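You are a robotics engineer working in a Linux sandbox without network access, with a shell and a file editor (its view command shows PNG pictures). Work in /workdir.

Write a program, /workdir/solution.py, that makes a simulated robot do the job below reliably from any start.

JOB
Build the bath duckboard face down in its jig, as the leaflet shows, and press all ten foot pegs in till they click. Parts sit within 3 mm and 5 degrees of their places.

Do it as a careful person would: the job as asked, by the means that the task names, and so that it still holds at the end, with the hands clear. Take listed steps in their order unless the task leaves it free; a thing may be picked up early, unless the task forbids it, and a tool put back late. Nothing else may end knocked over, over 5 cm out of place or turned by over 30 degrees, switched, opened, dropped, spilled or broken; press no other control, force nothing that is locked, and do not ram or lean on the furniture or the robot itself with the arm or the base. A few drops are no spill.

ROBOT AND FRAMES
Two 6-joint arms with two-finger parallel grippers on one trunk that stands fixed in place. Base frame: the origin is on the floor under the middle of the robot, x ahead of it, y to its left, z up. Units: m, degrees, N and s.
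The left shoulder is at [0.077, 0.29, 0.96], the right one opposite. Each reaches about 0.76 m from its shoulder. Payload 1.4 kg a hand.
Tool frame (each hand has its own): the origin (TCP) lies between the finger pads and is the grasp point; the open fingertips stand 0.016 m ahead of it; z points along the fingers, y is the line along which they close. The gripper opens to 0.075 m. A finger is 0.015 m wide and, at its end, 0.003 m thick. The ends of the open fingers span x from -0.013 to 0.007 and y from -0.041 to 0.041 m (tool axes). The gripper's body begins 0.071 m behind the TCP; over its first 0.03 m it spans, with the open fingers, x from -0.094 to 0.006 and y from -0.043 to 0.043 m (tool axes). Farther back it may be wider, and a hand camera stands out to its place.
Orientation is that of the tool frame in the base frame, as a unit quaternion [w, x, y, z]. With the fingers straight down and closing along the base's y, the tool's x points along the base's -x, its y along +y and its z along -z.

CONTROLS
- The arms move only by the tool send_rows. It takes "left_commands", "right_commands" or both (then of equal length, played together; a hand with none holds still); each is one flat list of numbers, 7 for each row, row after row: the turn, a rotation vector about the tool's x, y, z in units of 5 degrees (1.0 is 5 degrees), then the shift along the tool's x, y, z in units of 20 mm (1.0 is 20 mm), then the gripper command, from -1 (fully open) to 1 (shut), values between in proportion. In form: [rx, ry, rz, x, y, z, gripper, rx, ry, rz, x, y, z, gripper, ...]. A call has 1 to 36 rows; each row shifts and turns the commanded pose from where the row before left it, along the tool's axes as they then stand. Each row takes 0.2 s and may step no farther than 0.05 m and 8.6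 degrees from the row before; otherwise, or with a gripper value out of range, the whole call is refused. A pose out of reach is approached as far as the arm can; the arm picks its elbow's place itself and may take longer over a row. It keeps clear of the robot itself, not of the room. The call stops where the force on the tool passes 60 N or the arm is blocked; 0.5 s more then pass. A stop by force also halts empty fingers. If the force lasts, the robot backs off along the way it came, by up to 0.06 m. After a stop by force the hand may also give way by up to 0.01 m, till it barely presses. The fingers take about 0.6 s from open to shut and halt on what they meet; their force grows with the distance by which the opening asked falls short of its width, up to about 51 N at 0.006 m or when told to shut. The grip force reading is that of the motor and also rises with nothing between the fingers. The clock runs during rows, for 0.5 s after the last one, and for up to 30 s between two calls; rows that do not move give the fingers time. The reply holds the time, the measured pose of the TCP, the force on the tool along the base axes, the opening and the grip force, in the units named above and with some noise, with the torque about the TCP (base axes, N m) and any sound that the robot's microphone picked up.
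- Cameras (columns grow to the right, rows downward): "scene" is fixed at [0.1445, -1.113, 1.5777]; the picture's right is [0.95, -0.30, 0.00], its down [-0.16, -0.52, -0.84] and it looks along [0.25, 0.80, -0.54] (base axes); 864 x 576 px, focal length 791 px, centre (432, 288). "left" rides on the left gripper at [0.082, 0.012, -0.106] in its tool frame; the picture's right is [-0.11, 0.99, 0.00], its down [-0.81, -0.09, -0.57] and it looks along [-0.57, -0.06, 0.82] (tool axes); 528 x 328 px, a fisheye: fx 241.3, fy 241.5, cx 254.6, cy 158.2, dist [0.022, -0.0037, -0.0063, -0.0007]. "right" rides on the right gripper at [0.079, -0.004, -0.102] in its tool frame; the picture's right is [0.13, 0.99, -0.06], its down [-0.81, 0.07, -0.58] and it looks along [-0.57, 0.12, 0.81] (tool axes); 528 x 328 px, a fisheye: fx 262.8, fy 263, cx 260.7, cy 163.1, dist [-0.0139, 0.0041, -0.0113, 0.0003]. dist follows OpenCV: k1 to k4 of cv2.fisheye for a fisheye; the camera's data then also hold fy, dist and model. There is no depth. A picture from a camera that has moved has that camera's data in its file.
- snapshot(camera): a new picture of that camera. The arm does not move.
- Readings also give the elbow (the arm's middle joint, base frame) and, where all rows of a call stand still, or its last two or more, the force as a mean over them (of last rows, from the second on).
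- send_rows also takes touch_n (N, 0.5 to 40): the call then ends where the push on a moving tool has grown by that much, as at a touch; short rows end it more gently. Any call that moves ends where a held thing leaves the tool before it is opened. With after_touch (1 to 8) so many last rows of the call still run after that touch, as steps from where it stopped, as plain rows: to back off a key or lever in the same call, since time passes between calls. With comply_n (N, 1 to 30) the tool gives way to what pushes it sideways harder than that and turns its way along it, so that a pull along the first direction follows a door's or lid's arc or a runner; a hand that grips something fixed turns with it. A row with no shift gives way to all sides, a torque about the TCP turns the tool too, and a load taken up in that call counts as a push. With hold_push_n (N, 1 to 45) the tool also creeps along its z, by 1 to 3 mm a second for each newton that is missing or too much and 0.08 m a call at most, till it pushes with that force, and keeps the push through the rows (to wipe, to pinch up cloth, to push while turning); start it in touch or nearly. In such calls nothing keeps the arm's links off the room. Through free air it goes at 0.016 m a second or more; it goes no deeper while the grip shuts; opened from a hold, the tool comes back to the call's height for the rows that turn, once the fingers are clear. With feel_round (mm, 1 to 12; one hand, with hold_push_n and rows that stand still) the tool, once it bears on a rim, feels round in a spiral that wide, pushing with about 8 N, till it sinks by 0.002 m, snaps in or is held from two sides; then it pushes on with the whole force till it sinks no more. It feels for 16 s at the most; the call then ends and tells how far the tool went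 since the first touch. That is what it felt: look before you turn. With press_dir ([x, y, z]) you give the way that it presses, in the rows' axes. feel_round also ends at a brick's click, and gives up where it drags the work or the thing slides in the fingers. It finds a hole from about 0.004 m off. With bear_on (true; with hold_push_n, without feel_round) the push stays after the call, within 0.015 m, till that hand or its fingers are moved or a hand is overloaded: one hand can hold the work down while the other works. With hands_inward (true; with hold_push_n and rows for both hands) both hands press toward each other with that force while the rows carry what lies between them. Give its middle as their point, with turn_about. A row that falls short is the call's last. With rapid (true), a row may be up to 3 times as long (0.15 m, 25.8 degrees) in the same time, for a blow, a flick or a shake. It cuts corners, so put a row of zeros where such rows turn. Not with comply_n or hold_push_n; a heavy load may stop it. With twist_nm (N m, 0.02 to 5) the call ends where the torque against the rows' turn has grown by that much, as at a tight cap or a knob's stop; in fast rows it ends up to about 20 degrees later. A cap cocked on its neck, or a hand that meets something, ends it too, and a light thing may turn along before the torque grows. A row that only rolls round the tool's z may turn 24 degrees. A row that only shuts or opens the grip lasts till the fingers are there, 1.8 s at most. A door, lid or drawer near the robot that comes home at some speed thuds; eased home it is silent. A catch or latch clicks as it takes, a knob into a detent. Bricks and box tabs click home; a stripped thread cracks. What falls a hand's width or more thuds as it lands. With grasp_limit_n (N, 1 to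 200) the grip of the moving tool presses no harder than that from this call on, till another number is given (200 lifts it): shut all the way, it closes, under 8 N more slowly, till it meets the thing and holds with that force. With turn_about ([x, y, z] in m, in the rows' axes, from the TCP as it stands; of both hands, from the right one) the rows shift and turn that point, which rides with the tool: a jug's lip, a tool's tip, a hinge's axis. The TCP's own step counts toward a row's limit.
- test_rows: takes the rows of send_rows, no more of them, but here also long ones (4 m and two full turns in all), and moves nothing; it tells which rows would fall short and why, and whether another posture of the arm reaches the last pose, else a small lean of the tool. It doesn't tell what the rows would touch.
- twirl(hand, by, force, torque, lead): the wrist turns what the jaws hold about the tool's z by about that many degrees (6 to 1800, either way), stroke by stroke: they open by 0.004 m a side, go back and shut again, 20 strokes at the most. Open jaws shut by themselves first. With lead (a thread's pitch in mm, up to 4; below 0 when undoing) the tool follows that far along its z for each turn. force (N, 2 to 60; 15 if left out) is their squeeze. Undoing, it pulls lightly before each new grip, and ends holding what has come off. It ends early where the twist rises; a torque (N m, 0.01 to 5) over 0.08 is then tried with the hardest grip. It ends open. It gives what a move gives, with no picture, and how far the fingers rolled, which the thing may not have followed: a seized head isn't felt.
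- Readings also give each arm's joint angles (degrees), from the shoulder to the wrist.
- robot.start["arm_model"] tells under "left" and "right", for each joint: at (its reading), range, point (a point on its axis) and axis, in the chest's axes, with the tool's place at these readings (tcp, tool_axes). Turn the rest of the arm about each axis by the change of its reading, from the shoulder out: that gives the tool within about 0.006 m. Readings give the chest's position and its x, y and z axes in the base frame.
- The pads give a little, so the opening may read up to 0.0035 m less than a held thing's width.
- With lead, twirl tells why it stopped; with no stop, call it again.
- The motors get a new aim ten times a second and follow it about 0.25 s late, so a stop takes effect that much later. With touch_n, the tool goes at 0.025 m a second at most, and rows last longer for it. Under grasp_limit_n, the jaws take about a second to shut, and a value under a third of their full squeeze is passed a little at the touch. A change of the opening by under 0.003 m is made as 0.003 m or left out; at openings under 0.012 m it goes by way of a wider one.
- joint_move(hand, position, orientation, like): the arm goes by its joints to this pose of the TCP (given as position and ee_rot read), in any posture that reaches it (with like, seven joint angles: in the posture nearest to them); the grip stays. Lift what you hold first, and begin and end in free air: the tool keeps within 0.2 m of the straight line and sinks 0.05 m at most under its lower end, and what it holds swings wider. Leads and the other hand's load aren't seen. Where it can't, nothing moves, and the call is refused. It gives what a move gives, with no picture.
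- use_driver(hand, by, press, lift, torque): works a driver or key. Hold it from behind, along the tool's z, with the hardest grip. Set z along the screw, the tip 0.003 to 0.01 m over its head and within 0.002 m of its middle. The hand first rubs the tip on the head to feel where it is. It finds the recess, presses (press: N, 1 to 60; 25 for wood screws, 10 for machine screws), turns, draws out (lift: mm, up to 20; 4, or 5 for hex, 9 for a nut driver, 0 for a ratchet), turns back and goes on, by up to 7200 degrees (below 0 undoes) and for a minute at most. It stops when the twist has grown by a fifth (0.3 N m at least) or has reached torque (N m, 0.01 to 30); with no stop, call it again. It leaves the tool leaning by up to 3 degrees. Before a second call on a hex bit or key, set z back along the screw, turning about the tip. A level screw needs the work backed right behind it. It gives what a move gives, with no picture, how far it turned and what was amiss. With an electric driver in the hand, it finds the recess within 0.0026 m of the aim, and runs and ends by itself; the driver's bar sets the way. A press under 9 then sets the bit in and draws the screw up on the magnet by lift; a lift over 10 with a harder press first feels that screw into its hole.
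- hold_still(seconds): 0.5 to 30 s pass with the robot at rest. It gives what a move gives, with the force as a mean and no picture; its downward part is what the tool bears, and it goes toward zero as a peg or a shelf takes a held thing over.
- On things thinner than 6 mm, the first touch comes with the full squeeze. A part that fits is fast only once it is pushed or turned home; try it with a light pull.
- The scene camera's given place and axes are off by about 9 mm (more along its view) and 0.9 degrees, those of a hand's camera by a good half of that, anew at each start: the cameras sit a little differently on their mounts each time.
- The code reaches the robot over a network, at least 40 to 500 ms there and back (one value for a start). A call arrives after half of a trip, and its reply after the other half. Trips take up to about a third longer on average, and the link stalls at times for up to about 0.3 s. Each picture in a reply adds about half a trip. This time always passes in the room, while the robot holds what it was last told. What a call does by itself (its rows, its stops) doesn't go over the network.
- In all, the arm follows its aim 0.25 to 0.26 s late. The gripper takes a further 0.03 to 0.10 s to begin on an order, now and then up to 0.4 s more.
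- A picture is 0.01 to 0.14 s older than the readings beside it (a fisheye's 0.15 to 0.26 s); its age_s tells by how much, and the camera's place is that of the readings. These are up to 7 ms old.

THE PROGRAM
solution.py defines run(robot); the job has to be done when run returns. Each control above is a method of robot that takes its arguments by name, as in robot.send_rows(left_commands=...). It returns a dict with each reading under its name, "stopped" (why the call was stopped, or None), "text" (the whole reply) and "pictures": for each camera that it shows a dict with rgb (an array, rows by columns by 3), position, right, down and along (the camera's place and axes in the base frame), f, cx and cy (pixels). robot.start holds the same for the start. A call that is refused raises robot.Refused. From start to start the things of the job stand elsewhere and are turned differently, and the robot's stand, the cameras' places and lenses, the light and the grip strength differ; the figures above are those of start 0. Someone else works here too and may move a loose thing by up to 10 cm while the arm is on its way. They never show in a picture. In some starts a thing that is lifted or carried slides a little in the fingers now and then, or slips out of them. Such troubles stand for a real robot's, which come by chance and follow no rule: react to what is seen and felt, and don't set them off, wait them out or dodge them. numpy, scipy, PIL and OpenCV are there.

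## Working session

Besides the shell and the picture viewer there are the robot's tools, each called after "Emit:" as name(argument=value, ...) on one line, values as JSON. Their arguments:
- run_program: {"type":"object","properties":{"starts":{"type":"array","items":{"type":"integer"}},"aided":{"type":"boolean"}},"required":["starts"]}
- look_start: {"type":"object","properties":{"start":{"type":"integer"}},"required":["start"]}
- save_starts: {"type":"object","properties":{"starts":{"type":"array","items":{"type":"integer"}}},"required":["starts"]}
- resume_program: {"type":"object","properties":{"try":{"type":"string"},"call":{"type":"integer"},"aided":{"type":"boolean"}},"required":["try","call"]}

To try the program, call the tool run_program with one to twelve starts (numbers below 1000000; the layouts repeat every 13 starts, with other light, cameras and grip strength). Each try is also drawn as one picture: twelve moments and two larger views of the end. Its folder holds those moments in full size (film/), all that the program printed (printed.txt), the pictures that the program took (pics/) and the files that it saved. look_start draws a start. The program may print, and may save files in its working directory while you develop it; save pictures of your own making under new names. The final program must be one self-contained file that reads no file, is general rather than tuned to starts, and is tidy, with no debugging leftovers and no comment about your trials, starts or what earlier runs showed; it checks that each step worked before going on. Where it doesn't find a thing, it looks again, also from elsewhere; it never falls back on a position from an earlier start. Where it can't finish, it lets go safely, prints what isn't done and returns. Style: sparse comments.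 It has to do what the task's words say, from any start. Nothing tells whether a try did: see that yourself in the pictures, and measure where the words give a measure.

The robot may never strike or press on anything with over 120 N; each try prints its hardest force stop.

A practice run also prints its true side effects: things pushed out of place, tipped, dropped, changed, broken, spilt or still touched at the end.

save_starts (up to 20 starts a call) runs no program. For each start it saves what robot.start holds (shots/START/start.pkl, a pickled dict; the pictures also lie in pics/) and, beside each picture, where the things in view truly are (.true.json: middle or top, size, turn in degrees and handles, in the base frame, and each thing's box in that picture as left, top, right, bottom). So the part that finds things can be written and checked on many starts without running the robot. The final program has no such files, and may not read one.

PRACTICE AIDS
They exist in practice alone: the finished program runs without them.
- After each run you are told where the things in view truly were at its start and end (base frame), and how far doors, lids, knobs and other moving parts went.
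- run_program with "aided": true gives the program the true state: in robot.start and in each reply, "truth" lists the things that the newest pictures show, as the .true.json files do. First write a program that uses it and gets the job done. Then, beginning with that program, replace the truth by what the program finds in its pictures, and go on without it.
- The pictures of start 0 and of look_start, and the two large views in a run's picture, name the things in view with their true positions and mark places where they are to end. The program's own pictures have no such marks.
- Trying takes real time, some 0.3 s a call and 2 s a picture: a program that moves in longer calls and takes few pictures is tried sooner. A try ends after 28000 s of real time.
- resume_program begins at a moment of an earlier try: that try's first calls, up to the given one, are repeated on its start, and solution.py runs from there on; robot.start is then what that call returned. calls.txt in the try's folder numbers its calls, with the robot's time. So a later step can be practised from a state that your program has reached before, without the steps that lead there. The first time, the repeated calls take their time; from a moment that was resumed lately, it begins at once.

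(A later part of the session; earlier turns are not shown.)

```bash
cd /workdir && cat src/job.py
```

```text
Carry = collections.namedtuple("Carry", "cost grasp rest arm bar")
GRIPPED, SLIPPED = [1.5, 3, 1.5, 2, 2, 2], [4, 10, 2, 6, 1, 4]
LEAD = np.array([0.03, 0.03, 0.03, 0.005, 0.005, 0.005])


def bar_grasps(flip, tilt, along):
    return tips_at(tool_axes(flip, tilt), np.outer(along, [1, 0, 0]), -0.011, 0)


def on_edge(bar, roll):
    """A bar's poses, in its own frame, when it is rolled up on one long edge."""
    _, half, height = bar.shape.boxes[0, 3:] * [1, 1, 2]
    rise = half * np.abs(np.sin(roll)) + height * (np.cos(roll) - 1)
    return pose(about(0, roll), np.stack([0 * roll, -0.7 * height * np.sin(roll), rise], -1))


def flank(bar):
    """The frame of the face that a quarter turn toward the right way up brings to the top."""
    _, half, depth = bar.shape.boxes[0, 3:]
    return pose(about(0, -np.pi / 2), [0, half, -depth])


class Builder(Bench):
    """Lays the slats and battens."""

    def __init__(self, robot):
        super().__init__(robot)
        self.snags = []

    def seats(self, kind):
        s = self.scale
        if kind == "slat":
            return [self.jig.T @ shift(s * np.array([0, k * PITCH, SLAT[2]])) for k in range(-2, 3)]
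        top = SLAT[2] + BATTEN[2] - NOTCH
        return [self.jig.T @ pose(about(2, np.pi / 2), s * np.array([k * SPAN, 0, top])) for k in (-1, 1)]

    def seated(self, kind):
        """The bar that lies in each seat, or None."""
        def sits(bar, seat):
            T = inv(seat) @ bar.T
            height = T[2, 3] + 0.1 * abs(T[2, 0])
            return not bar.face and norm(T[:2, 3]) < 0.003 and height < 0.0026 and abs(T[1, 0]) < 0.03
        return [next((bar for bar in self.all_of(kind) if sits(bar, seat)), None) for seat in self.seats(kind)]

    def loose(self, kind):
        return [bar for bar in self.all_of(kind) if bar not in self.seated(kind)]

    def add_bar(self, bar):
        sunk = self.in_jig(bar) and bar.place[2] < self.seats(bar.kind)[0][2, 3] - 0.012
        known = any(same_bar(bar.T, other.T) for other in self.all_of("slat", "batten"))
        if self.lacking(bar.kind) and bar.place[0] < 0.72 and not sunk and not known:
            note("found", bar.kind, bar.place * 1000, yaw_of(bar.T) / DEG, bar.face, bar.support)
            self.things.append(bar)

    def note_bars(self, view):
        heights = self.level + np.array([0.013] if view.dist is None else [0.013, 0.035])
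        for kind, found in find_bars(view, self.scale, heights):
            bar = Thing(kind, bar_shape(self.scale, kind), found.T)
            if view.dist is None and self.in_jig(bar):
                bar.T[:3, 3] = view.on_level(bar.place, self.seats(kind)[0][2, 3] + 0.006)
            self.add_bar(bar)

    def note_block(self, view):
        found = find_block(view.without(self.lumps_of("jig", "slat")), self.level, self.scale)
        note("block", found.support, found.count, found.T[:3, 3] * 1000, yaw_of(found.T) / DEG)
        if found.support > 0.68 and found.count > 32:
            top = view.on_level(found.T[:3, 3], self.level + BLOCK[2] * self.scale)
            T = pose(about(2, wrap(yaw_of(found.T), np.pi)), top)
            self.forget(self.all_of("block"))
            self.things.append(Thing("block", drilled_shape(self.scale, BLOCK, []), T))

    def lacking(self, kind):
        return len(self.all_of(kind)) < len(self.seats(kind))

    def plain_bar(self, view, kind, least, tried=()):
        """A missing bar that shows no holes in this view and lies where none of the tried ones does, or None."""
        if self.lacking(kind):
            known = self.lumps_of(kind, "batten", "block") + [lump for bar in tried for lump in bar.lumps()]
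            found, face = find_plain_bar(view, kind, self.scale, self.level + 0.02, known)
            note("plain", kind, face, found.support, found.T[:3, 3] * 1000, yaw_of(found.T) / DEG)
            if found.support > least and 0.2 < found.T[0, 3] < 0.72:
                return Thing(kind, bar_shape(self.scale, kind, face), found.T, face, found.support)
        return None

    def inspect_bar(self, bar):
        """Looks down on what seems to be a bar; notes those with holes, and returns one without or None."""
        with contextlib.suppress(Failure):
            view = self.look_at(self.nearest(bar.place), bar.place, 0.27, wrap(yaw_of(bar.T) + np.pi / 2, np.pi))
            self.note_bars(view)
            return self.plain_bar(view, bar.kind, 0.72)

    def look_over(self, bars, spread):
        """Makes sure from above how some bars lie, and forgets those that are not there."""
        for _ in range(3):
            if not bars:
                return
            middle = np.mean([bar.place for bar in bars], 0)
            view = self.look_at(min(self.arms, key=lambda arm: norm(arm.T[:3, 3] - middle)), middle, 0.22)
            shown = [bar for bar in bars if len(trace(view, bar.shape, bar.T)[0]) > 35]
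            for bar in shown:
                if not self.refit(view, bar, spread, 0.5):
                    self.forget([bar])
                self.see_face(view, bar)
            bars = [bar for bar in bars if bar not in shown]

    def survey(self, kind):
        """Finds the loose bars anew. A doubtful one without holes counts only if too few others turn up anywhere."""
        self.forget(self.loose("slat") + self.loose("batten"))
        hints, suspects = [], []
        for number, view in enumerate(self.views()):
            self.note_bars(view)
            if not self.all_of("block"):
                self.note_block(view)
            if hint := self.plain_bar(view, kind, 0.55, hints):
                hints.append(hint)
                suspects += filter(None, [self.inspect_bar(hint)])
                if suspects and suspects[-1].support > 0.95 + 0.02 * self.snags_at(suspects[-1].T):
                    self.add_bar(suspects.pop())
            if not self.lacking(kind) and (self.all_of("block") or number > 8):
                break
        for bar in sorted(suspects, key=lambda bar: 0.05 * self.snags_at(bar.T) - bar.support):
            urgent = not self.loose(kind) or norm(bar.place - self.jig.place) < 0.09
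            if urgent and np.isfinite(self.best_carry(bar, bar.T, bar.T, [0]).cost):
                self.add_bar(bar)
        if self.lacking(kind) and not self.loose(kind):
            raise Failure(f"no {kind} was found")
        with contextlib.suppress(Failure):
            self.look_over([bar for bar in self.loose(kind) if self.in_jig(bar)], [3, 1, 1.5, 5, 5, 6])

    def snags_at(self, T):
        return sum(norm(T[:3, 3] - spot) < 0.03 for spot in self.snags)

    def reluctance(self, T, keys):
        """Costs that grow with each failure at a place, and differ by key so that something else is tried."""
        snags = self.snags_at(T)
        return snags * (snags + 0.75 + 0.75 * np.sin(1000 * snags * keys))

    def plan_carry(self, arm, bar, start, seat, rolls, lean):
        """The best way from a pose to a seat, with the tool in the bar's frame and the bar in the seat's."""
        width, floor = 2 * bar.shape.boxes[0, 4], self.level - MAT - 0.002
        flip, tilt, along, end, roll = choices([0, np.pi], np.arange(-25, 46, 5) * DEG, np.arange(-0.08, 0.081, 0.01),
                                               [0, np.pi], np.array(rolls) * DEG)
        holds, rests = bar_grasps(flip, tilt, along), spin(end) @ on_edge(bar, roll)
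        grasps = shift(-0.006 * abs(lean) * UP) @ on_edge(bar, lean) @ holds
        takes, puts = start @ grasps, seat @ rests @ holds
        costs = (strain(arm, takes) + strain(arm, puts) + (np.abs(along) / 0.04 - 1.25 * bool(bar.face)) ** 2
                 + (tilt / (30 * DEG)) ** 2 + (np.maximum(tilt / DEG - 35, 0) / 8) ** 2 + np.abs(roll) / (4 * DEG)
                 + abs(lean) / DEG + self.reluctance(start, flip + 50 * along))
        best, cost = cheapest(costs, lambda some: crowding(self.gap(takes[some], width + 0.006, [bar], floor))
                              + crowding(self.gap(puts[some], width + 0.003, [bar], floor)))
        return Carry(cost, grasps[best or 0], rests[best or 0], arm, bar)

    def best_carry(self, bar, start, seat, rolls=range(-24, 25, 4)):
        """The better arm's carry; the hand leans sideways only to a bar that it cannot reach otherwise."""
        for leans in ([0], [-8, 8], [-16, 16]):
            carries = [self.plan_carry(arm, bar, start, seat, rolls, lean * DEG) for arm in self.arms for lean in leans]
            best = min(carries, key=lambda carry: carry.cost)
            if np.isfinite(best.cost):
                break
        return best

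    def lay_bys(self, bar):
        """Poses for a bar on the free table between the arms."""
        spots = [pose(about(2, yaw * DEG), [x, y, self.level - MAT])
                 for x, y, yaw in itertools.product((0.33, 0.28), (0.0, 0.1, -0.1), (90, 70, 110))]
        balls = np.c_[np.linspace(-0.12, 0.12, 13), np.zeros((13, 2)), np.full(13, 0.035)]
        others = [thing for thing in self.things if thing is not bar]
        return [shift(2 * bar.shape.boxes[0, 5] * UP) @ T for T in spots if clearance(T, balls, others, 0) > 0]

    def approach(self, arm, bar, grasp):
        """Stops above a bar and makes sure of its place, and of which face is up."""
        width = 2 * bar.shape.boxes[0, 4]
        arm.opening = max(np.arange(0.018, 0.005, -0.002) + width,
                          key=lambda opening: min(self.gap(bar.T @ grasp, opening, [bar], 0), (opening - width) / 2))
        self.travel(arm, shift(0.033 * UP) @ bar.T @ grasp)
        least = 0.6 if self.snags_at(bar.T) > 1 else 0.76
        for _ in range(3):
            view = self.look(arm)
            if not (self.refit(view, bar, [3, 1.5, 2, 5, 5, 4], 0.8)
                    or self.refit(view, bar, [8, 3, 3, 8, 8, 6], least, 3000)):
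                raise Failure("it is not where it was")
            if norm((bar.T @ grasp - arm.T)[:2, 3]) < 0.004 and norm(six(inv(arm.T) @ bar.T @ grasp)[:3]) < 3 * DEG:
                break
            arm.settle(shift(0.025 * UP) @ bar.T @ grasp)
        self.see_face(view, bar)

    def see_face(self, view, bar):
        if bar.face != 1:
            bar.face = 2 * int(upside_down(view, bar.kind, bar.T, self.scale))
            bar.shape = bar_shape(self.scale, bar.kind, bar.face)

    def take_bar(self, arm, bar, grasp):
        arm.glide(bar.T @ shift(0.016 * UP) @ grasp, bar.T @ grasp)
        note("at grasp", six(inv(bar.T @ grasp) @ arm.T) * U6, "open", arm.opening * 1000)
        arm.grip(0)
        note("closed", arm.width * 1000, 2000 * bar.shape.boxes[0, 4])
        if not -0.006 < arm.width - 2 * bar.shape.boxes[0, 4] < 0.003:
            raise Failure("the fingers did not close on it")
        arm.held, arm.hold = bar, inv(arm.T) @ bar.T @ on_edge(bar, np.arctan(grasp[2, 1] / grasp[1, 1]))

    def plan_handover(self, giver, taker, gripped):
        """Where one hand is to hold a bar out, and the other's grasp on it."""
        back, balls = shift(-0.06 * UP), hand_balls(0.05)
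        along = gripped[0, 3] - np.copysign([0.09, 0.11], gripped[0, 3])
        grasps = bar_grasps(*choices([0, np.pi], np.arange(-15, 31, 15) * DEG, along))
        apart = np.array([(norm(apply(grasp, balls[:, :3])[:, None] - apply(gripped, balls[:, :3]), axis=2)
                           - balls[:, 3] - balls[:, 3:]).min() for grasp in grasps])
        k, yaw, roll, x, y = choices(np.flatnonzero(apart > 0.02), np.arange(0, 360, 15) * DEG,
                                     np.arange(-90, 91, 15) * DEG, [0.36, 0.42], [-0.08, 0, 0.08])
        shows = pose(about(2, yaw) @ about(0, roll), np.c_[x, y, 0 * x + self.level + 0.15])
        hands = [(arm, shows @ grasp @ step) for arm, grasp in ((giver, gripped), (taker, grasps[k]))
                 for step in (np.eye(4), back)]
        costs = sum(strain(arm, poses, 0) + 0.15 * (arm.motors(poses)[:, 4:] ** 2).sum(1) for arm, poses in hands)
        costs += (4 * grasps[:, 2, 0] ** 2 + (grasps[:, 0, 3] / 0.07) ** 2 + crowding(apart, 0.07))[k]
        best, _ = cheapest(costs, lambda some: sum(crowding(self.gap(poses[some], OPEN) - 0.02, 0.02)
                                                   for _, poses in hands))
        if best is None:
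            raise Failure("it cannot be passed to the other hand")
        note("handover", k[best], apart * 1000, np.array([yaw[best], roll[best]]) / DEG, x[best], y[best], *[arm.motors(poses[best]) / DEG for arm, poses in hands[::2]])
        return shows[best] @ gripped, grasps[k[best]]

    def turn_over(self, giver, bar):
        """Gives a bar that lay on a wrong face a quarter turn, by passing it to the other hand."""
        taker = self.other(giver)
        self.see_held(giver, GRIPPED, SLIPPED)
        offer, grasp = self.plan_handover(giver, taker, inv(giver.hold @ flank(bar)))
        self.travel(giver, offer)
        face = bar.face - 1
        turned = Thing(bar.kind, bar_shape(self.scale, bar.kind, face), giver.T @ giver.hold @ flank(bar), face)
        self.things[self.things.index(bar)], taker.opening = turned, 0.055
        try:
            self.travel(taker, turned.T @ shift(0.05 * UP) @ grasp)
            self.refit(self.look(taker), turned, [3, 3, 3, 4, 4, 4], 0.5)
            self.take_bar(taker, turned, grasp)
        finally:
            spare = giver if taker.held else taker
            spare.held = None
            spare.grip(0.05)
            spare.glide(spare.T @ shift(-0.06 * UP), pace=0.01, fade=False)
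        self.lay_aside(taker)

    def lay_aside(self, arm):
        spots = [T @ spin(end) for T in self.lay_bys(arm.held) for end in (0, np.pi)]
        if not spots:
            raise Failure("there is no room to lay it down")
        self.set_down(arm, min(spots, key=lambda T: strain(arm, T @ inv(arm.hold))))

    def set_down(self, arm, T):
        self.travel(arm, shift(0.035 * UP) @ T @ inv(arm.hold))
        arm.glide(shift(-0.002 * UP) @ T @ inv(arm.hold))
        arm.held.T, arm.held = T, None
        arm.grip(arm.width + 0.008)
        arm.glide(arm.T @ shift(-0.025 * UP), fade=False)
        self.let_go(arm, 0)

    def seat_bar(self, arm, bar, index, rest):
        def goal(height):
            return shift(height * UP) @ self.seats(bar.kind)[index] @ rest

        def miss():
            self.belief.loosen_jig(0.0003)
            self.see_held(arm, [0.3, 1, 0.3, 1, 0.5, 1], SLIPPED)
            note("miss", six(inv(goal(0)) @ bar.T) * U6)
            return six(inv(goal(0)) @ bar.T)

        def line_up():
            for _ in range(3):
                arm.settle(goal(0.011) @ inv(arm.hold))
                if 0.1 * abs(miss()[2]) + norm((bar.T - goal(0))[:2, 3]) < 0.002:
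                    return

        def sinks_in():
            # A command far below a bar that is held up would shove it outward, so the command keeps near it.
            lead, height = np.zeros(6), -0.002
            for push in (0, 1.5, 1.5, 1.5, 2.5):
                arm.glide(goal(height - 0.003) @ nudge(lead) @ inv(arm.hold), pace=0.002, push=push)
                error, height = miss(), (bar.T - goal(0))[2, 3]
                if height + max(0.1 * abs(error[1]), 0.0012) < 0.0035:
                    return True
                lead = np.clip(0.6 * lead - error * [0, 0.7, 1.3, 1.3, 1.3, 0], -LEAD, LEAD)
            return False

        for _ in self.till_jig_shows():
            self.travel(arm, goal(0.03) @ inv(arm.hold))
            self.see_held(arm, GRIPPED, SLIPPED)
        for _ in range(3):
            line_up()
            if sinks_in():
                break
        if bar.kind == "slat" and abs(rest[2, 1]) > 0.1:
            # Drawn against the stop at its lower edge, a slat that stands aslant drops in whole.
            arm.glide(goal(0) @ shift([0, -0.018 * rest[2, 1], 0]) @ inv(arm.hold), pace=0.002, push=1.5)
        self.let_go(arm)
        view, left = self.look(arm), bar.T
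        bar.T = self.seats(bar.kind)[index] @ spin(yaw_of(rest))
        if not self.refit(view, bar, [1.5, 1, 1, 2, 2, 2], 0.68):
            bar.T = left
            raise Failure("it does not lie in its seat")
        note("LEFT", six(inv(self.seats(bar.kind)[index]) @ bar.T @ pose(about(2, yaw_of(rest)), np.zeros(3))) * U6)

    def recover(self, arm):
        """Puts down what the hand still holds, if need be right where it is, and draws the hand back."""
        if arm.held and arm.width > 0.003:
            with contextlib.suppress(Failure):
                arm.rise(0.03)
                return self.lay_aside(arm)
        with contextlib.suppress(Failure):
            if arm.held and arm.width > 0.003:
                corners = np.concatenate(Thing("load", arm.held.shape, arm.T @ arm.hold).lumps())
                arm.rise(min(self.level - corners[:, 2].min(), 0))
        with contextlib.suppress(Failure):
            self.let_go(arm, 0.012)

    def next_carry(self, kind):
        """The carry to do next, and its seat's number or else the pose of a lay-by."""
        seats, bars = self.seats(kind), self.loose(kind)
        empty = [k for k, bar in enumerate(self.seated(kind)) if not bar]
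        index = max(empty, key=lambda k: seats[k][0, 3])
        astray = [bar for bar in bars if self.in_jig(bar)]
        if astray:
            bars = [max(astray, key=lambda bar: bar.place[2])]
            index = min(empty, key=lambda k: norm(seats[k][:3, 3] - bars[0].place))
        options = [(self.best_carry(bar, bar.T, bar.T, [0]), 0, index) for bar in bars if bar.face]
        options += [(self.best_carry(bar, bar.T, seats[index]), 0, index) for bar in bars if not bar.face]
        if min(carry.cost for carry, _, _ in options) > 4:
            options += [(self.best_carry(bar, bar.T, T, [0]), 3 + self.best_carry(bar, T, seats[index]).cost, T)
                        for bar in bars for T in self.lay_bys(bar)[:3]]
        carry, onward, goal = min(options, key=lambda option: option[0].cost + option[1])
        note("plan", kind, index, carry.arm.side, carry.cost, onward, "tilt", -np.arcsin(carry.grasp[2, 0]) / DEG, "along", carry.grasp[0, 3], "roll", np.arccos(carry.rest[2, 2]) / DEG, "face", carry.bar.face)
        if not np.isfinite(carry.cost + onward):
            raise Failure(f"no {kind} is within reach")
        return carry, goal

    def move_bar(self, carry, goal):
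        _, grasp, rest, arm, bar = carry
        source, face = bar.place, bar.face
        try:
            self.approach(arm, bar, grasp)
            if bar.face != face or bar in self.seated(bar.kind):
                return
            self.take_bar(arm, bar, grasp)
            arm.rise(0.035)
            if bar.face:
                self.turn_over(arm, bar)
            elif isinstance(goal, int):
                self.seat_bar(arm, bar, goal, rest)
            else:
                self.set_down(arm, goal @ rest)
        except Failure as trouble:
            note("FAILED", trouble, arm.width * 1000)
            self.snags.append(source)
            self.recover(self.other(arm) if self.other(arm).held else arm)
            raise

    def all_seated(self, kind):
        self.look_over(self.seated(kind), [0.3, 0.2, 0.5, 1.5, 1.5, 0.3])
        return all(self.seated(kind))

    def lay_all(self, kind):
        for _ in range(20 + 4 * len(self.seats(kind))):
            self.seek_jig()
            if not all(self.seated(kind)) and not self.loose(kind):
                self.survey(kind)
                continue
            try:
                if not all(self.seated(kind)):
                    self.move_bar(*self.next_carry(kind))
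                elif self.all_seated(kind):
                    checkpoint(self, kind)
                    return
            except Failure:
                self.forget(self.loose(kind))
        raise Failure(f"not every {kind} is seated")
```

```bash
cd /workdir && cat src/world.py src/plan.py
```

```text
class Bench:
    """The two arms, what they know of the things on the table, and how they get about and look."""

    def __init__(self, robot):
        self.robot = robot
        self.belief = Belief(View(robot.start["pictures"]["scene"]).T)
        self.arms = [Arm(robot, side, self.belief) for side in BASES]
        for arm in self.arms:
            self.belief.mounts[arm.side] = inv(arm.aim) @ View(robot.start["pictures"][arm.side]).T
        self.things = [solid([0.34, 0.86, 0.12], shift([0, 0, 0.81]))]
        self.jig, self.jig_lost = None, True

    @property
    def scale(self):
        return self.belief.scale

    @property
    def level(self):
        return self.belief.level

    def all_of(self, *kinds):
        return [thing for thing in self.things if thing.kind in kinds]

    def lumps_of(self, *kinds):
        return [lump for thing in self.all_of(*kinds) for lump in thing.lumps()]

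    def forget(self, stale):
        self.things = [thing for thing in self.things if thing not in stale]

    def other(self, arm):
        return self.arms[arm is self.arms[0]]

    def nearest(self, point):
        return min(self.arms, key=lambda arm: norm(point - BASES[arm.side]))

    def gap(self, poses, width, skip=(), floor=None):
        things = [thing for thing in self.things if thing not in skip]
        return clearance(poses, hand_balls(width), things, self.level if floor is None else floor)

    def aloft(self, poses):
        return self.gap(poses, OPEN, floor=self.level + 0.04) > 0.02

    def arch(self, arm, q):
        """A path to motor angles that clears the things."""
        balls = hand_balls(arm.width)
        if arm.held:
            load = np.concatenate(Thing("load", arm.held.shape, arm.hold).lumps())
            balls = np.r_[balls, np.c_[load, np.zeros(len(load))]]
        things = [thing for thing in self.things if thing is not arm.held]
        things.append(solid([0.2, 0.11, 0.2], self.other(arm).T @ shift(-0.13 * UP)))
        best = None
        for rise, fold in ((0, 0), (4, 0), (8, 0), (14, 0), (14, 12), (22, 22), (35, 35), (25, 0)):
            detour = np.array([0, -rise, fold, 0, 0, 0]) * DEG
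            count = int(norm((np.abs(q - arm.goal) + 2 * np.abs(detour)) * [2, 2, 1.5, 1, 1, 1]) / (7 * DEG)) + 3
            t = (1 - np.cos(np.linspace(0, np.pi, min(count, 33))))[:, None] / 2
            path = arm.goal + t * (q - arm.goal) + detour * np.abs(np.sin(np.pi * t)) ** 0.7
            gaps = clearance(np.array([self.belief.hand(arm.side, step) for step in path]), balls, things, self.level)
            short = (np.minimum(0.035, np.minimum(gaps[0] + 0.04 * t, gaps[-1] + 0.04 * (1 - t)))[:, 0] - gaps).max()
            if best is None or short < best[0]:
                best = short, path
            if short < 0.004:
                break
        return best[1][1:]

    def swing(self, arm, q, fade=False):
        for _ in range(2):
            if arm.adrift:
                arm.resync()
            arm.follow(self.arch(arm, q), fade=fade)
            if np.abs(arm.q - q).max() < 4 * DEG:
                return
            note("ASTRAY", arm.side, q / DEG, (arm.q - q) / DEG, arm.bias / DEG)
            arm.adrift = True
        raise Failure("the arm does not get where it is sent")

    def rest(self, arm, turn=60):
        return np.array([turn if arm.side == "left" else -turn, 0, 95, 80, 0, 0]) * DEG

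    def park(self, arm, turn=60):
        if np.abs(arm.q - self.rest(arm, turn)).max() > 5 * DEG:
            self.swing(arm, self.rest(arm, turn))

    def travel(self, arm, T):
        if not self.other(arm).held:
            self.park(self.other(arm))
        self.swing(arm, arm.motors(T), fade=True)
        arm.learn(0.55)

    def arm_lumps(self, side, q):
        T, ball = self.belief.hand(side, q), unit(np.r_[CORNERS, np.eye(3), -np.eye(3)])
        chain = [BASES[side] - 0.08 * UP, *joints_at(side, q), apply(T, [-0.04, 0, -0.07])]
        lumps = [np.r_[a + 0.055 * ball, b + 0.055 * ball] for a, b in zip(chain, chain[1:])]
        hand = apply(T, np.r_[hand_balls(OPEN)[:, :3], [0.08, 0, -0.12] + 0.03 * ball])
        return lumps + [np.r_[chain[-1] + 0.07 * ball, hand]]

    def picture(self, name):
        return View(self.robot.snapshot(camera=name)["pictures"][name])

    def locate(self, view, arm=None, state=None, width=None, count=600):
        """Masks the robot in a view, and corrects the camera's pose by the jig where that shows."""
        name = arm.side if arm else "scene"
        state = state or (arm and (arm.q, arm.way))
        view.T = self.belief.camera(name, state)
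        lumps = [lump for other in self.arms if other is not arm for lump in self.arm_lumps(other.side, other.q)]
        if arm:
            lumps += [apply(self.belief.hand(name, *state), lump) for lump in hand_lumps(width or arm.width)]
            if arm.held:
                arm.held.T = arm.T @ arm.hold
        view = view.without(lumps)
        view.on_jig = any(self.sight_jig(view, name, state, count, *landmark) for landmark in self.landmarks())
        view.T = self.belief.camera(name, state)
        keep(self, view)
        return view

    def landmarks(self):
        """Shapes that tell the jig's place, each with the things that may hide it."""
        if self.jig:
            yield self.jig.shape, self.all_of("slat", "batten", "peg")
        if self.all_of("peg"):
            yield jig_shape(self.scale, filled=True), self.all_of("peg")

    def sight_jig(self, view, name, state, count, shape, others):
        """Learns from the jig's edges in a view; at a second try, allows for its having been pushed."""
        least = 0.6
        for slack in (0, 0.006):
            belief = copy.deepcopy(self.belief)
            belief.loosen_jig(slack)
            H, doubt = belief.expect(name, state)
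            found = search(view, shape, self.jig.T, doubt, others, 3000 if slack else count)
            note("  jig" if not slack else "  slack", name, found.support, found.count, found.step * U6, (found.step @ inv(doubt) @ found.step))
            if found.support < least or found.count < (36 if slack or found.support < 0.7 else 25):
                least = max(0.68, found.support + 0.15)
                self.jig_lost |= 0 < found.support < min(0.43, found.count / 55)
            elif slack or found.step @ inv(doubt) @ found.step < 16:
                self.belief.loosen_jig(slack)
                self.belief.update(H, doubt, found)
                self.follow_jig()
                self.jig_lost = False
                return True
        return False

    def follow_jig(self):
        before = self.jig.T
        riders = [thing for thing in self.all_of("slat", "batten", "peg") if self.in_jig(thing)]
        self.jig.T, self.jig.shape = self.belief.jig(), jig_shape(self.scale)
        for thing in riders:
            thing.T = self.jig.T @ inv(before) @ thing.T

    def in_jig(self, thing):
        return (np.abs(apply(inv(self.jig.T), thing.place)) < [0.12, 0.11, 0.07]).all()

    def look(self, arm):
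        return self.locate(self.picture(arm.side), arm)

    def viewpoint(self, arm, point, distance, yaw=None):
        """A tool pose from which the hand's camera looks down on a point, clear of the fingers."""
        squints = np.array([0, -25, 25] if distance < 0.2 else [0]) * DEG
        turn, tilt, lean, squint = choices(np.arange(-180, 180, 10) * DEG, np.arange(-30, 41, 5) * DEG,
                                           np.arange(-40, 41, 10) * DEG, squints)
        R, ray = tool_axes(turn, tilt, lean), about(0, squint) @ about(1, -20 * DEG) @ UP
        ray = (R @ ray[..., None])[..., 0]
        slant = np.arccos(np.clip(-ray[:, 2], -1, 1))
        for reach in distance + np.arange(0, 0.25, 0.03):
            poses = pose(R, point - R @ self.belief.mounts[arm.side][:3, 3] - reach * ray)
            costs = 3 * slant ** 2 + 0.3 * (np.abs(lean) + np.abs(squint) + strain(arm, poses, 0))
            costs += 0.1 * np.abs(arm.motors(poses) - arm.q).max(1) if yaw is None else 0.6 * np.abs(wrap(turn - yaw))
            best, _ = cheapest(costs, lambda some: np.where(self.aloft(poses[some]), 0, np.inf))
            if best is not None:
                return poses[best]
        raise Failure("no place to look from")

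    def look_at(self, arm, point, distance=0.24, yaw=None):
        self.travel(arm, self.viewpoint(arm, point, distance, yaw))
        return self.look(arm)

    def refit(self, view, thing, spread, least=0.6, count=300):
        """Corrects a thing's pose if it shows well enough; returns the fit's support, or else 0."""
        others = [other for other in self.all_of("jig", "block", "slat", "batten", "peg") if other is not thing]
        found = search(view, thing.shape, thing.T, spread, others, count)
        if thing.kind == "batten" and not self.all_of("peg"):
            # A row of holes also fits, though less well, a hole or two along.
            for T in found.T @ shift(np.outer([-2, -1, 1, 2], [PITCH * self.scale, 0, 0])):
                rival = fit(view, thing.shape, T, [1, 1, 1, 2, 2, 2], others)
                if rival.support > 0.85 and merit(rival) > max(1.15 * merit(found), 36):
                    note("RIVAL", found.support, found.count, rival.support, rival.count)
                    found = rival
        note("  refit", thing.kind, found.support, found.count, found.step * U6)
        if found.support <= least or found.count <= 15:
            return 0
        thing.T = found.T
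        return found.support

    def see_held(self, arm, *spreads):
        """Corrects the held thing's place in the fingers; a wider spread counts only if it fits much better."""
        view, least = self.look(arm), 0.65
        if arm.width < 0.002:
            raise Failure("it is no longer in the hand")
        arm.held.T = arm.T @ arm.hold
        for spread in spreads:
            if least < 1:
                least = max(least, self.refit(view, arm.held, spread, least) + 0.15)
        arm.hold = inv(arm.T) @ arm.held.T
        return view

    def let_go(self, arm, room=0.007):
        arm.held = None
        arm.grip(min(arm.width + room, OPEN))
        arm.rise(max(0.01, self.level + 0.08 - arm.T[2, 3]))

    def overviews(self):
        """Scene pictures, with the arms turned out of the way first one way and then others."""
        probe = View(self.robot.start["pictures"]["scene"])
        area = probe.project(np.mgrid[0.28:0.7:0.03, -0.5:0.65:0.03, self.level:self.level + 0.01].reshape(3, -1).T)
        turns, weight = (60, 40, 80, 100, 20, 0), np.ones(len(area))
        hidden = [np.array([sample(probe.without(self.arm_lumps(arm.side, self.rest(arm, turn))).usable, area) < 0.5
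                            for turn in turns]) for arm in self.arms]
        for _ in range(2):
            picks = [(masks @ weight + 2 * np.arange(len(turns))).argmin() for masks in hidden]
            for arm, pick in zip(self.arms, picks):
                self.park(arm, turns[pick])
            weight += 20 * (hidden[0][picks[0]] | hidden[1][picks[1]])
            yield self.locate(self.picture("scene"))

    def views(self):
        """Ever more pictures of the whole table: the scene camera's, then the hands'."""
        yield from self.overviews()
        for x, y in itertools.product((0.52, 0.36), (0.1, 0.3, 0.5, 0.65, -0.1, -0.3, -0.45)):
            with contextlib.suppress(Failure):
                yield self.look_at(self.arms[y < 0], np.array([x, y, self.level]), 0.33)

    def seek_jig(self):
        """Finds the jig, at the start and whenever it has not been where it was expected."""
        views = self.views()
        while self.jig_lost:
            note("MOVED")
            view = next(views, None)
            if view is None:
                raise Failure("the jig was not found")
            if self.jig_lost and (found := find_jig(view, self.level, self.scale)).support > 0.38 and found.count > 100:
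                if not self.jig:
                    self.jig = Thing("jig", None, found.T)
                    self.things.append(self.jig)
                self.belief.put_jig(pose(found.T[:3, :3], view.on_level(found.T[:3, 3], self.level + PLATE)))
                self.follow_jig()
                self.locate(self.picture("scene"))

    def till_jig_shows(self):
        """Has a move to the jig and a look at it repeated if the jig was no longer there."""
        self.belief.loosen_jig(0.0003)
        yield
        if self.jig_lost:
            self.seek_jig()
            yield

    def find_mount(self, arm, shots):
        """Corrects the place of the hand's camera by the outline of the fingers."""
        for view, _, _ in shots:
            view.T = self.belief.mounts[arm.side]
        doubt = covariance([0.4, 0.4, 0.4, 5, 4, 5])
        guesses = [search(view, finger_shape(width), np.eye(4), doubt, count=3000).T for view, _, width in shots]
        T = max(guesses, key=lambda guess: sum(fit(view, finger_shape(width), guess, doubt / 100, reaches=(2,)).count
                                               for view, _, width in shots))
        fits = [fit(view, finger_shape(width), np.eye(4), doubt, reaches=(3, 2, 2), step=six(T))
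                for view, _, width in shots]
        step = np.linalg.solve(inv(doubt) + sum(found.information for found in fits),
                               sum((found.information + inv(doubt)) @ found.step for found in fits))
        note("mount", arm.side, step * U6, [found.support for found in fits])
        self.belief.mounts[arm.side] = inv(nudge(step)) @ self.belief.mounts[arm.side]

    def first_looks(self, arm):
        """Looks at the jig from high up, with several openings of the fingers; returns how often it showed."""
        outward = np.arctan2(*(self.jig.place - BASES[arm.side])[1::-1])
        shots, seen = [], 0
        for opening, distance, turn in ((0.075, 0.30, 0), (0.048, 0.25, -70), (0.021, 0.22, 0), (0.036, 0.25, 70)):
            arm.opening = opening
            self.travel(arm, self.viewpoint(arm, self.jig.place, distance, outward + turn * DEG))
            shots.append((self.picture(arm.side), (arm.q, arm.way), arm.width))
        self.find_mount(arm, shots)
        for view, state, width in shots:
            self.belief.moved(arm.side, 30 * DEG)
            seen += self.locate(view, arm, state, width, 6000).on_jig
        return seen

    def calibrate(self, arm):
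        """Learns the arm's errors from views of the jig, at last from those that tell most."""
        for _ in range(4):
            self.seek_jig()
            with contextlib.suppress(Failure):
                if self.first_looks(arm) > 2 and not self.jig_lost:
                    poses = self.far_poses(arm)
                    for _ in range(min(4, len(poses))):
                        gains = [np.linalg.det(self.belief.expect(arm.side, (arm.motors(T), 0))[1]) for T in poses]
                        self.travel(arm, poses.pop(np.argmax(gains)))
                        self.look(arm)
                    if not self.jig_lost:
                        return
        raise Failure("the jig was not seen from the hand")

    def far_poses(self, arm):
        """Tool poses from all over the arm's range in which its camera has the jig in view."""
        view = View(self.robot.start["pictures"][arm.side])

        def shown(T):
            view.T = T @ self.belief.mounts[arm.side]
            return len(trace(view, self.jig.shape, self.jig.T)[0])

        x, y, yaw, tilt = choices(np.arange(-0.27, 0.01, 0.09), np.arange(-0.36, 0.25, 0.12),
                                  np.arange(0, 360, 30) * DEG, np.array([-35, 15, 55]) * DEG)
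        poses = pose(tool_axes(yaw, tilt), self.jig.place + np.c_[x, y, 0 * x + 0.11])
        poses = poses[(strain(arm, poses) < 1) & (np.abs(arm.motors(poses)[:, 0]) < 55 * DEG)]
        return [T for T in poses[self.aloft(poses)] if shown(T) > 150]


class Thing:
    def __init__(self, kind, shape, T, face=0, support=1.0):
        self.kind, self.shape, self.T, self.face, self.support = kind, shape, T, face, support
        self.doubt, self.sure = None, True

    @property
    def place(self):
        return self.T[:3, 3]

    def lumps(self):
        """Short convex pieces that together cover it."""
        pieces = []
        for box in self.shape.boxes:
            count = int(box[3] / 0.012) + 1
            pieces += [apply(self.T, box[:3] + box[3:] * ([2 * k + 1 - count, 0, 0] + CORNERS) / [count, 1, 1])
                       for k in range(count)]
        return pieces


def solid(size, T):
    shape = Shape()
    shape.box([0, 0, 0], size, ANY, 1.0)
    return Thing("furniture", shape.done(), T)


def hand_balls(width):
    """Points (tool frame) with radii that outline the hand, its camera and its wrist."""
    balls = []
    for z in (16, 12, 7, 2, -4, -11, -20, -30, -41, -52):
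        back, thick = np.interp(-z, [-16, 11, 52], [-6, -30, -68]), np.interp(-z, [-16, 11, 52], [3, 7.7, 24.5])
        for x, y in itertools.product(np.linspace(7, back, 3 if z > 5 else 5), (0, thick)):
            balls += [[x, side * (500 * width + y), z, 0 if z > 0 else 2] for side in (-1, 1)]
    balls += [[x, y, -73, 7] for x in (-92, -45, 4) for y in np.linspace(-45, 45, 7)]
    balls += [[79, y, -120, 22] for y in (-6, 14)] + [[40, 0, -135, 12], [-44, 0, -120, 45], [-44, 0, -190, 50]]
    return np.array(balls) / 1000


def clearance(poses, balls, things, floor):
    """Least distance of the balls from the things and the floor, for each pose."""
    points = apply(poses, balls[:, :3])
    gaps = np.minimum(points[..., 2] - floor, 0.1)
    for thing in things:
        local = apply(inv(thing.T), points)
        near = (np.abs(local) < (np.abs(thing.shape.boxes[:, :3]) + thing.shape.boxes[:, 3:]).max(0) + 0.07).all(-1)
        gaps[near] = np.minimum(gaps[near], thing.shape.distance(local[near]))
    return (gaps - balls[:, 3]).min(-1, initial=0.1)


def strain(arm, poses, lift=0.04):
    """A cost that grows near the joints' limits, at these poses and just above them."""
    room = np.inf
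    for q in (arm.motors(poses), arm.motors(shift(lift * UP) @ poses)):
        room = np.minimum(room, np.minimum(q - LOWEST, HIGHEST - q))
    cost = (np.maximum(1 - room / (np.array([10, 10, 22, 10, 15, 15]) * DEG), 0) ** 2).sum(-1)
    return np.where(room.min(-1) > 1.5 * DEG, 2 * cost, np.inf)


def crowding(gap, wanted=0.003):
    return np.where(gap > -0.0015, 3 * np.maximum(1 - gap / wanted, 0) ** 2, np.inf)


def cheapest(costs, extra):
    """Index and cost of the best choice; the dear extra cost is worked out only as far as needed."""
    order = np.argsort(costs)[:np.isfinite(costs).sum()]
    best, least = None, np.inf
    for first in range(0, min(len(order), 3000), 100):
        some = order[first:first + 100]
        if costs[some[0]] >= least:
            break
        total = costs[some] + extra(some)
        if total.min() < least:
            best, least = some[total.argmin()], total.min()
    return best, least


def choices(*axes):
    return [axis.ravel() for axis in np.meshgrid(*axes, indexing="ij")]


def fingertips(width):
    return np.array([[x, side * width / 2, 0.016] for x in (-0.005, 0.007) for side in (-1, 1)])


def tips_at(R, middle, lowest, width):
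    """Tool poses with the pads' ends over a point and the lowest fingertip corner at a height."""
    T = pose(R, middle - R @ PADS)
    T[..., 2, 3] = lowest - (R[..., 2, :] @ fingertips(width).T).min(-1)
    return T
```

```bash
cd /workdir && cat src/arm.py src/main.py src/shapes.py
```

```text
OPEN = 0.075
STIFFNESS = np.array([80, 80, 80, 10, 10, 10])
DITHER = np.array([0.52, 0.85, -0.72, 0.6, -0.55, 0.4]) * DEG
FRICTION = np.array([0.25, 1.0, 0.45, 0.35, 0.5, 0.3]) * DEG
FADE = np.linspace(2.5, 0.9, 10)
LONGEST_LEAD, WIDEST_LEAD = 0.22, 37 * DEG  # a call that ends farther from its command counts as blocked
PADS = np.array([0.001, 0, 0.011])


class Failure(Exception):
    """A step did not work out."""


class Arm:
    """Moves one arm by true poses. A fading dither frees its joints from their friction."""

    def __init__(self, robot, side, belief):
        self.robot, self.side, self.belief = robot, side, belief
        self.q, self.bias, self.way = np.zeros(6), np.zeros(6), np.zeros(6)
        self.read(robot.start)
        self.aim = forward(side, self.q)
        self.opening, self.goal = OPEN, self.q
        self.held, self.hold, self.adrift, self.clicks = None, None, False, 0

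    @property
    def T(self):
        return self.belief.hand(self.side, self.q, self.way)

    def motors(self, T):
        return self.belief.motors(self.side, T)

    def read(self, reply):
        angles = np.delete(reply[self.side + "_joint angles"], 2) - [0, 0, 0, 0, 90, 0]
        q = angles * DEG * ([-1, 1, 1, 1, 1, -1] if self.side == "left" else [1, 1, 1, 1, -1, 1])
        T, turn = forward(self.side, q), Rotation.from_quat(np.roll(reply[self.side + "_ee_rot"], -1))
        error = np.r_[reply[self.side + "_position"] - T[:3, 3], rotvec(turn.as_matrix() @ T[:3, :3].T), np.zeros(6)]
        weight = np.repeat([8, 1, 1.3], [3, 3, 6])
        q += np.linalg.lstsq(np.r_[jacobian(self.side, q), np.eye(6)] * weight[:, None], error * weight, rcond=None)[0]
        self.belief.moved(self.side, np.abs(q - self.q).max())
        self.q, self.width, self.reply = q, reply[self.side + "_grip_width"], reply

    def send(self, commands, **options):
        """Plays joint commands as rows."""
        rows = []
        for q in commands:
            goal = forward(self.side, np.clip(q, LOWEST - 2 * DEG, HIGHEST + 2 * DEG))
            step = six(inv(self.aim) @ goal)
            for left in range(int(max(norm(step[:3]) / (8.4 * DEG), norm(step[3:]) / 0.048)) + 1, 0, -1):
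                step = six(inv(self.aim) @ goal) / left
                self.aim = self.aim @ nudge(step)
                rows.append([*step[:3] / (5 * DEG), *step[3:] / 0.02, 1 - 2 * self.opening / OPEN])
        for first in range(0, len(rows), 36):
            options[self.side + "_commands"] = np.ravel(rows[first:first + 36]).tolist()
            self.read(self.robot.send_rows(**options))
            self.clicks += any(sound in self.reply["text"].partition("heard")[2] for sound in ("snap", "click"))
            if self.reply["stopped"]:
                note("STOP", self.reply["stopped"])
                self.aim, self.goal, self.adrift = forward(self.side, self.q), self.q, True
                raise Failure(self.reply["stopped"])
            if "out of reach" in self.reply["text"]:
                self.resync()
                raise Failure("a pose was out of reach")

    def resync(self):
        """Makes the commanded pose, which a stop leaves in doubt, a known one again."""
        T = self.aim = forward(self.side, self.q)
        with contextlib.suppress(self.robot.Refused):
            self.read(self.robot.joint_move(hand=self.side, position=T[:3, 3].tolist(),
                                            orientation=np.roll(Rotation.from_matrix(T[:3, :3]).as_quat(), 1).tolist()))
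        self.goal, self.bias, self.adrift = self.q, np.zeros(6), False

    def follow(self, path, shake=0.0, fade=True, load=0.0):
        """Runs along motor angles, with a dither on the way and one that fades at the end."""
        sizes = np.r_[np.full(len(path), shake), FADE if fade else [], 0]
        path = np.r_[path, [path[-1]] * (len(sizes) - len(path))]
        self.goal = path[-1]
        self.send(path - self.bias + load + np.outer(sizes * (-1) ** np.arange(len(sizes))[::-1], DITHER))
        self.way = np.tanh((self.goal + load - self.q) / (0.3 * DEG)) * (not fade)

    def line(self, poses, pace):
        start, path = self.belief.hand(self.side, self.goal), []
        for T in poses:
            step = six(inv(start) @ T)
            count = int(max(norm(step[3:]), 0.15 * norm(step[:3])) / pace) + 1
            path += [start @ nudge(step * k / count) for k in range(1, count + 1)]
            start = T
        return self.motors(np.array(path))

    def glide(self, *poses, pace=0.004, fade=True, push=0.0):
        """Goes through poses in straight lines, bearing down by push newtons."""
        self.follow(self.line(poses, pace), 1.9, fade, -push * jacobian(self.side, self.q)[2] / STIFFNESS)

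    def slide(self, T, pace=0.003):
        """Goes straight without a dither, the commands ahead by the joints' friction."""
        path = self.line([T], pace)
        self.way, self.goal = np.tanh((path[-1] - self.goal) / (0.15 * DEG)), path[-1]
        self.send(path - self.bias + FRICTION * self.way)

    def learn(self, gain):
        """In free air, takes note of how far the joints hang off their commands."""
        self.bias = np.clip(self.bias + gain * np.clip(self.q - self.goal, -DEG, DEG), -2 * DEG, 2 * DEG)

    def settle(self, T):
        self.glide(T, pace=0.006)
        self.learn(0.3)

    def rise(self, height, pace=0.006):
        self.goal = self.q
        self.glide(self.T, shift(height * UP) @ self.T, pace=pace, fade=False)

    def lift(self, height):
        self.goal = self.q
        self.slide(shift(height * UP) @ self.T, 0.005)

    def bear(self, poses, forces, shake=0.0):
        """Presses down by each force for one row, at one pose or at one for each."""
        path = self.motors(poses) + np.zeros((len(forces), 1))
        J = np.array([jacobian(self.side, q, PADS)[:3] for q in path])
        leads = -np.c_[forces] * J[:, 2] / STIFFNESS
        sizes = np.maximum(norm(J @ leads[..., None], axis=1) / LONGEST_LEAD,
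                           leads[:, 1:4].sum(1, keepdims=True) / WIDEST_LEAD)
        dither = np.outer(shake * (-1) ** np.arange(len(forces)), DITHER)
        self.goal = path[-1]
        hard, eased = path + leads / np.maximum(sizes / 1.45, 1), path + leads / np.maximum(sizes, 1)
        self.send(np.r_[hard + dither, eased[-1:]] - self.bias)

    def grip(self, opening):
        self.opening = opening
        self.send([inverse(self.side, self.aim)] * (2 if opening else 5), grasp_limit_n=200)


def run(robot):
    job = Pegger(robot)
    try:
        job.seek_jig()
        for arm in job.arms:
            job.calibrate(arm)
        job.lay_all("slat")
        job.lay_all("batten")
        job.press_all()
    except Exception as trouble:
        note(traceback.format_exc())
        print("Stopped:", trouble)
    for arm in job.arms:
        with contextlib.suppress(Failure, robot.Refused):
            if arm.held:
                job.recover(arm)
            job.park(arm)
    missing = {kind: job.seated(kind).count(None) if job.jig else "all" for kind in ("slat", "batten")}
    missing["peg"] = 2 * len(BATTEN_HOLES) - job.clicked
    undone = [f"{count} {kind}(s)" for kind, count in missing.items() if count]
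    print("Not in place: " + ", ".join(undone) if undone else "The duckboard is built, and all ten pegs have clicked.")


DARK, BRIGHT, ANY = 1, -1, 0
CORNERS = np.mgrid[-1:2:2, -1:2:2, -1:2:2].reshape(3, -1).T
PLATE, MAT = 0.010, 0.008
PITCH, SPAN = 0.042, 0.065
SLAT, BATTEN, BLOCK = (0.24, 0.032, 0.014), (0.224, 0.024, 0.018), (0.173, 0.126, 0.025)
NOTCH, BORE = 0.004, 0.00345
HEAD_R, HEAD_H, SHANK_R, PEG_L = 0.0085, 0.010, 0.003, 0.032
HEAD = -HEAD_H / 2 * UP
SLAT_HOLES = np.array([[-SPAN, 0, 0], [SPAN, 0, 0]])
BATTEN_HOLES = np.array([[k * PITCH, 0, 0] for k in range(-2, 3)])
BLOCK_HOLES = np.array([[(k // 3 - 1.5) * 0.048, (1 - k % 3) * 0.048, 0] for k in range(10)])


class Shape:
    """Edge samples of a rigid thing, and the boxes it is made of. Its origin is the middle of its top."""

    def __init__(self, scale=1.0):
        self.scale, self.rows, self.boxes = scale, [], []

    def edge(self, a, b, faces, outward, kind, gap):
        length = norm(b - a)
        count = max(1, int(length / gap))
        margin = min(0.0025, 0.4 * length) / length
        for t in (np.linspace(margin, 1 - margin, count) if count > 1 else [0.5]):
            self.rows.append(np.concatenate([a + t * (b - a), (b - a) / length, *faces, outward, [kind]]))

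    def box(self, centre, size, kind, gap, top_only=False):
        centre, half, axes = np.asarray(centre, float), np.asarray(size) / 2, np.eye(3)
        self.boxes.append(np.r_[centre, half])
        for k, i, j in ((0, 1, 2), (1, 0, 2), (2, 0, 1)):
            for a, b in itertools.product((-axes[i], axes[i]), (-axes[j], axes[j])):
                middle, along = centre + half * (a + b), half[k] * axes[k]
                if not top_only:
                    self.edge(middle - along, middle + along, (a, b), a + b, kind, gap)
                elif b[2] > 0:
                    self.edge(middle - along, middle + along, (UP, -UP), a, kind, gap)

    def holes(self, centres, count):
        for centre, angle in itertools.product(centres, np.arange(count) * 2 * np.pi / count):
            out = heading(angle)
            self.rows.append(np.concatenate([centre + BORE * out, heading(angle + np.pi / 2), UP, -UP, out, [DARK]]))

    def done(self):
        self.rows, self.boxes = np.array(self.rows), np.reshape(self.boxes, (-1, 6)) * self.scale
        self.rows[:, :3] *= self.scale
        return self

    def outline(self, eye):
        """Points, tangents, outward directions and kinds of the edges that an eye sees."""
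        point, tangent, a, b, outward, kind = np.split(self.rows, [3, 6, 9, 12, 15], axis=1)
        sight = eye - point
        keep = (sight * a).sum(1) * (sight * b).sum(1) < 0
        keep[keep] = ~self.hides(eye, point[keep], -1e-4)
        return point[keep], tangent[keep], outward[keep], kind[keep, 0]

    def hides(self, eye, points, grow):
        rays = points - eye
        rays = np.where(np.abs(rays) < 1e-9, 1e-9, rays)[:, None]
        middle, half = (self.boxes[:, :3] - eye) / rays, (self.boxes[:, 3:] + grow) / np.abs(rays)
        enter, leave = (middle - half).max(2), (middle + half).min(2)
        return ((enter < leave) & (enter > 0) & (enter < 1)).any(1)

    def distance(self, points):
        beyond = np.abs(points[..., None, :] - self.boxes[:, :3]) - self.boxes[:, 3:]
        return (norm(np.maximum(beyond, 0), axis=-1) + np.minimum(beyond.max(-1), 0)).min(-1)


class PegShape(Shape):
    """A round head, and below it a shank with a ball end."""

    def __init__(self, scale):
        super().__init__(scale)
        self.boxes = scale * np.array([[0, 0, -HEAD_H / 2, 0.9 * HEAD_R, 0.9 * HEAD_R, HEAD_H / 2],
                                       [0, 0, -PEG_L / 2, SHANK_R, SHANK_R, PEG_L / 2]])

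    def outline(self, eye):
        eye, rows = eye / self.scale, []
        across, ball = unit(np.cross(UP, eye) + 1e-9), (SHANK_R - PEG_L) * UP
        for z, face in ((0, 1), (-HEAD_H, -1)):
            for out in map(heading, np.arange(28) * np.pi / 14):
                point = HEAD_R * out + z * UP
                behind_shank = face < 0 and eye[2] < z and abs(point @ across) < SHANK_R + 0.001
                if (eye - point) @ out * face * (eye[2] - z) < 0 and not behind_shank:
                    rows.append([*point, -out[1], out[0], 0, *(out + face * UP), DARK])
        for out in (across, -across):
            rows += [[*(HEAD_R * out - z * UP), *UP, *out, DARK] for z in np.linspace(0.2, 0.8, 4) * HEAD_H]
            for z in np.linspace(-HEAD_H - 0.003, ball[2], 9):
                point = SHANK_R * out + z * UP
                rows.append([*point, *UP, *out, ANY])
        onward = unit(np.cross(across, eye - ball))
        for angle in np.linspace(0.15, 0.85, 6) * np.pi:
            out = np.cos(angle) * across + np.sin(angle) * onward
            rows.append([*(ball + SHANK_R * out), *(np.cos(angle) * onward - np.sin(angle) * across), *out, ANY])
        point, tangent, outward, kind = np.split(np.array(rows), [3, 6, 9], axis=1)
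        crossing = point + (eye - point) * (-HEAD_H - point[:, 2:]) / (eye[2] - point[:, 2:] + 1e-9)
        keep = (kind[:, 0] == DARK) | (eye[2] < -HEAD_H) | (np.hypot(*crossing.T[:2]) > HEAD_R + 0.001)
        return point[keep] * self.scale, tangent[keep], outward[keep], kind[keep, 0]


def jig_shape(scale, filled=False):
    shape = Shape(scale)
    if filled:
        row = BATTEN_HOLES[:, [1, 0, 2]]
        for middle in row + SLAT[2] / 2 * UP:
            shape.box(middle, SLAT, ANY, 0.02, top_only=True)
        for top in SLAT_HOLES + (SLAT[2] + BATTEN[2] - NOTCH) * UP:
            shape.box(top - BATTEN[2] / 2 * UP, np.take(BATTEN, [1, 0, 2]), ANY, 0.01, top_only=True)
            shape.holes(top + row, 6)
    shape.box([0, 0, -PLATE / 2], [0.2682, 0.2382, PLATE], BRIGHT, 0.014, top_only=True)
    for end in (-1, 1):
        shape.box([end * 0.125, 0, 0.00265], [0.0079, 0.1992, 0.0053], DARK, 0.012)
        for k in range(6):
            shape.box([end * 0.105, (k - 2.5) * PITCH, 0.00265], [0.0193, 0.0083, 0.0053], DARK, 0.0056)
        for side, pair in itertools.product((-1, 1), (-1, 1)):
            shape.box([end * SPAN + pair * 0.0165, side * 0.108, 0.0103], [0.0075, 0.009, 0.0206], DARK, 0.0044)
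    return shape.done()


def drilled_shape(scale, size, holes):
    shape = Shape(scale)
    shape.box([0, 0, -size[2] / 2], size, ANY, 0.01, top_only=True)
    shape.holes(holes, 16 if len(holes) < 3 else 10)
    return shape.done()


def bar_shape(scale, kind, face=0):
    """A slat or a batten that lies the right way up (face 0), on its side (1) or upside down (2)."""
    (length, width, height), holes, notch = (SLAT, SLAT_HOLES, 0) if kind == "slat" else (BATTEN, BATTEN_HOLES, NOTCH)
    if face != 1:
        return drilled_shape(scale, (length, width, height - notch * face / 2), [] if face and not notch else holes)
    shape = Shape(scale)
    shape.box([0, 0, -width / 2], (length, height, width), ANY, 0.005, top_only=True)
    for row in shape.rows:
        if row[1] == -height / 2 and abs(wrap(row[0], PITCH)) < SLAT[1] / 2:
            row[1] += notch
    return shape.done()


def finger_shape(width):
    shape = Shape()
    front = np.array([[7, -0.3, 16], [7, 2.8, 16], [7, 7.6, -10.9], [7, 19.0, -38.2]]) / 1000
    back = np.array([[-4.2, -0.4, 16], [-63.9, 2.95, -50]]) / 1000
    for mirror in np.array([[1, 1, 1], [1, -1, 1]]):
        for (a, b), outward, gap in ((front[:2], UP, 0.003), (front[1:3], [0, 1, 0], 0.0025),
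                                     (front[2:], [0, 1, 0], 0.0028), (back, [0, -1, 0], 0.007)):
            a, b = ([a, b] + np.array([0, width / 2, 0])) * mirror
            shape.edge(a, b, (UP, -UP), outward * mirror, DARK, gap)
    return shape.done()


def hand_lumps(width):
    """The fingers and the gripper's body as convex point sets in the tool frame."""
    levels = [(0.016, -0.005, 0.003), (-0.011, -0.030, 0.0078), (-0.052, -0.068, 0.025), (-0.066, -0.085, 0.025)]
    rings = [np.array([[x, width / 2 + y, z] for x in np.linspace(0.007, back, 4) for y in (0, thick)])
             for z, back, thick in levels]
    lumps = [np.r_[a, b] * [1, side, 1] for a, b in zip(rings, rings[1:]) for side in (-1, 1)]
    return lumps + [np.mgrid[-0.094:0.007:4j, -0.055:0.055:5j, -0.11:-0.062:2j].reshape(3, -1).T]
```

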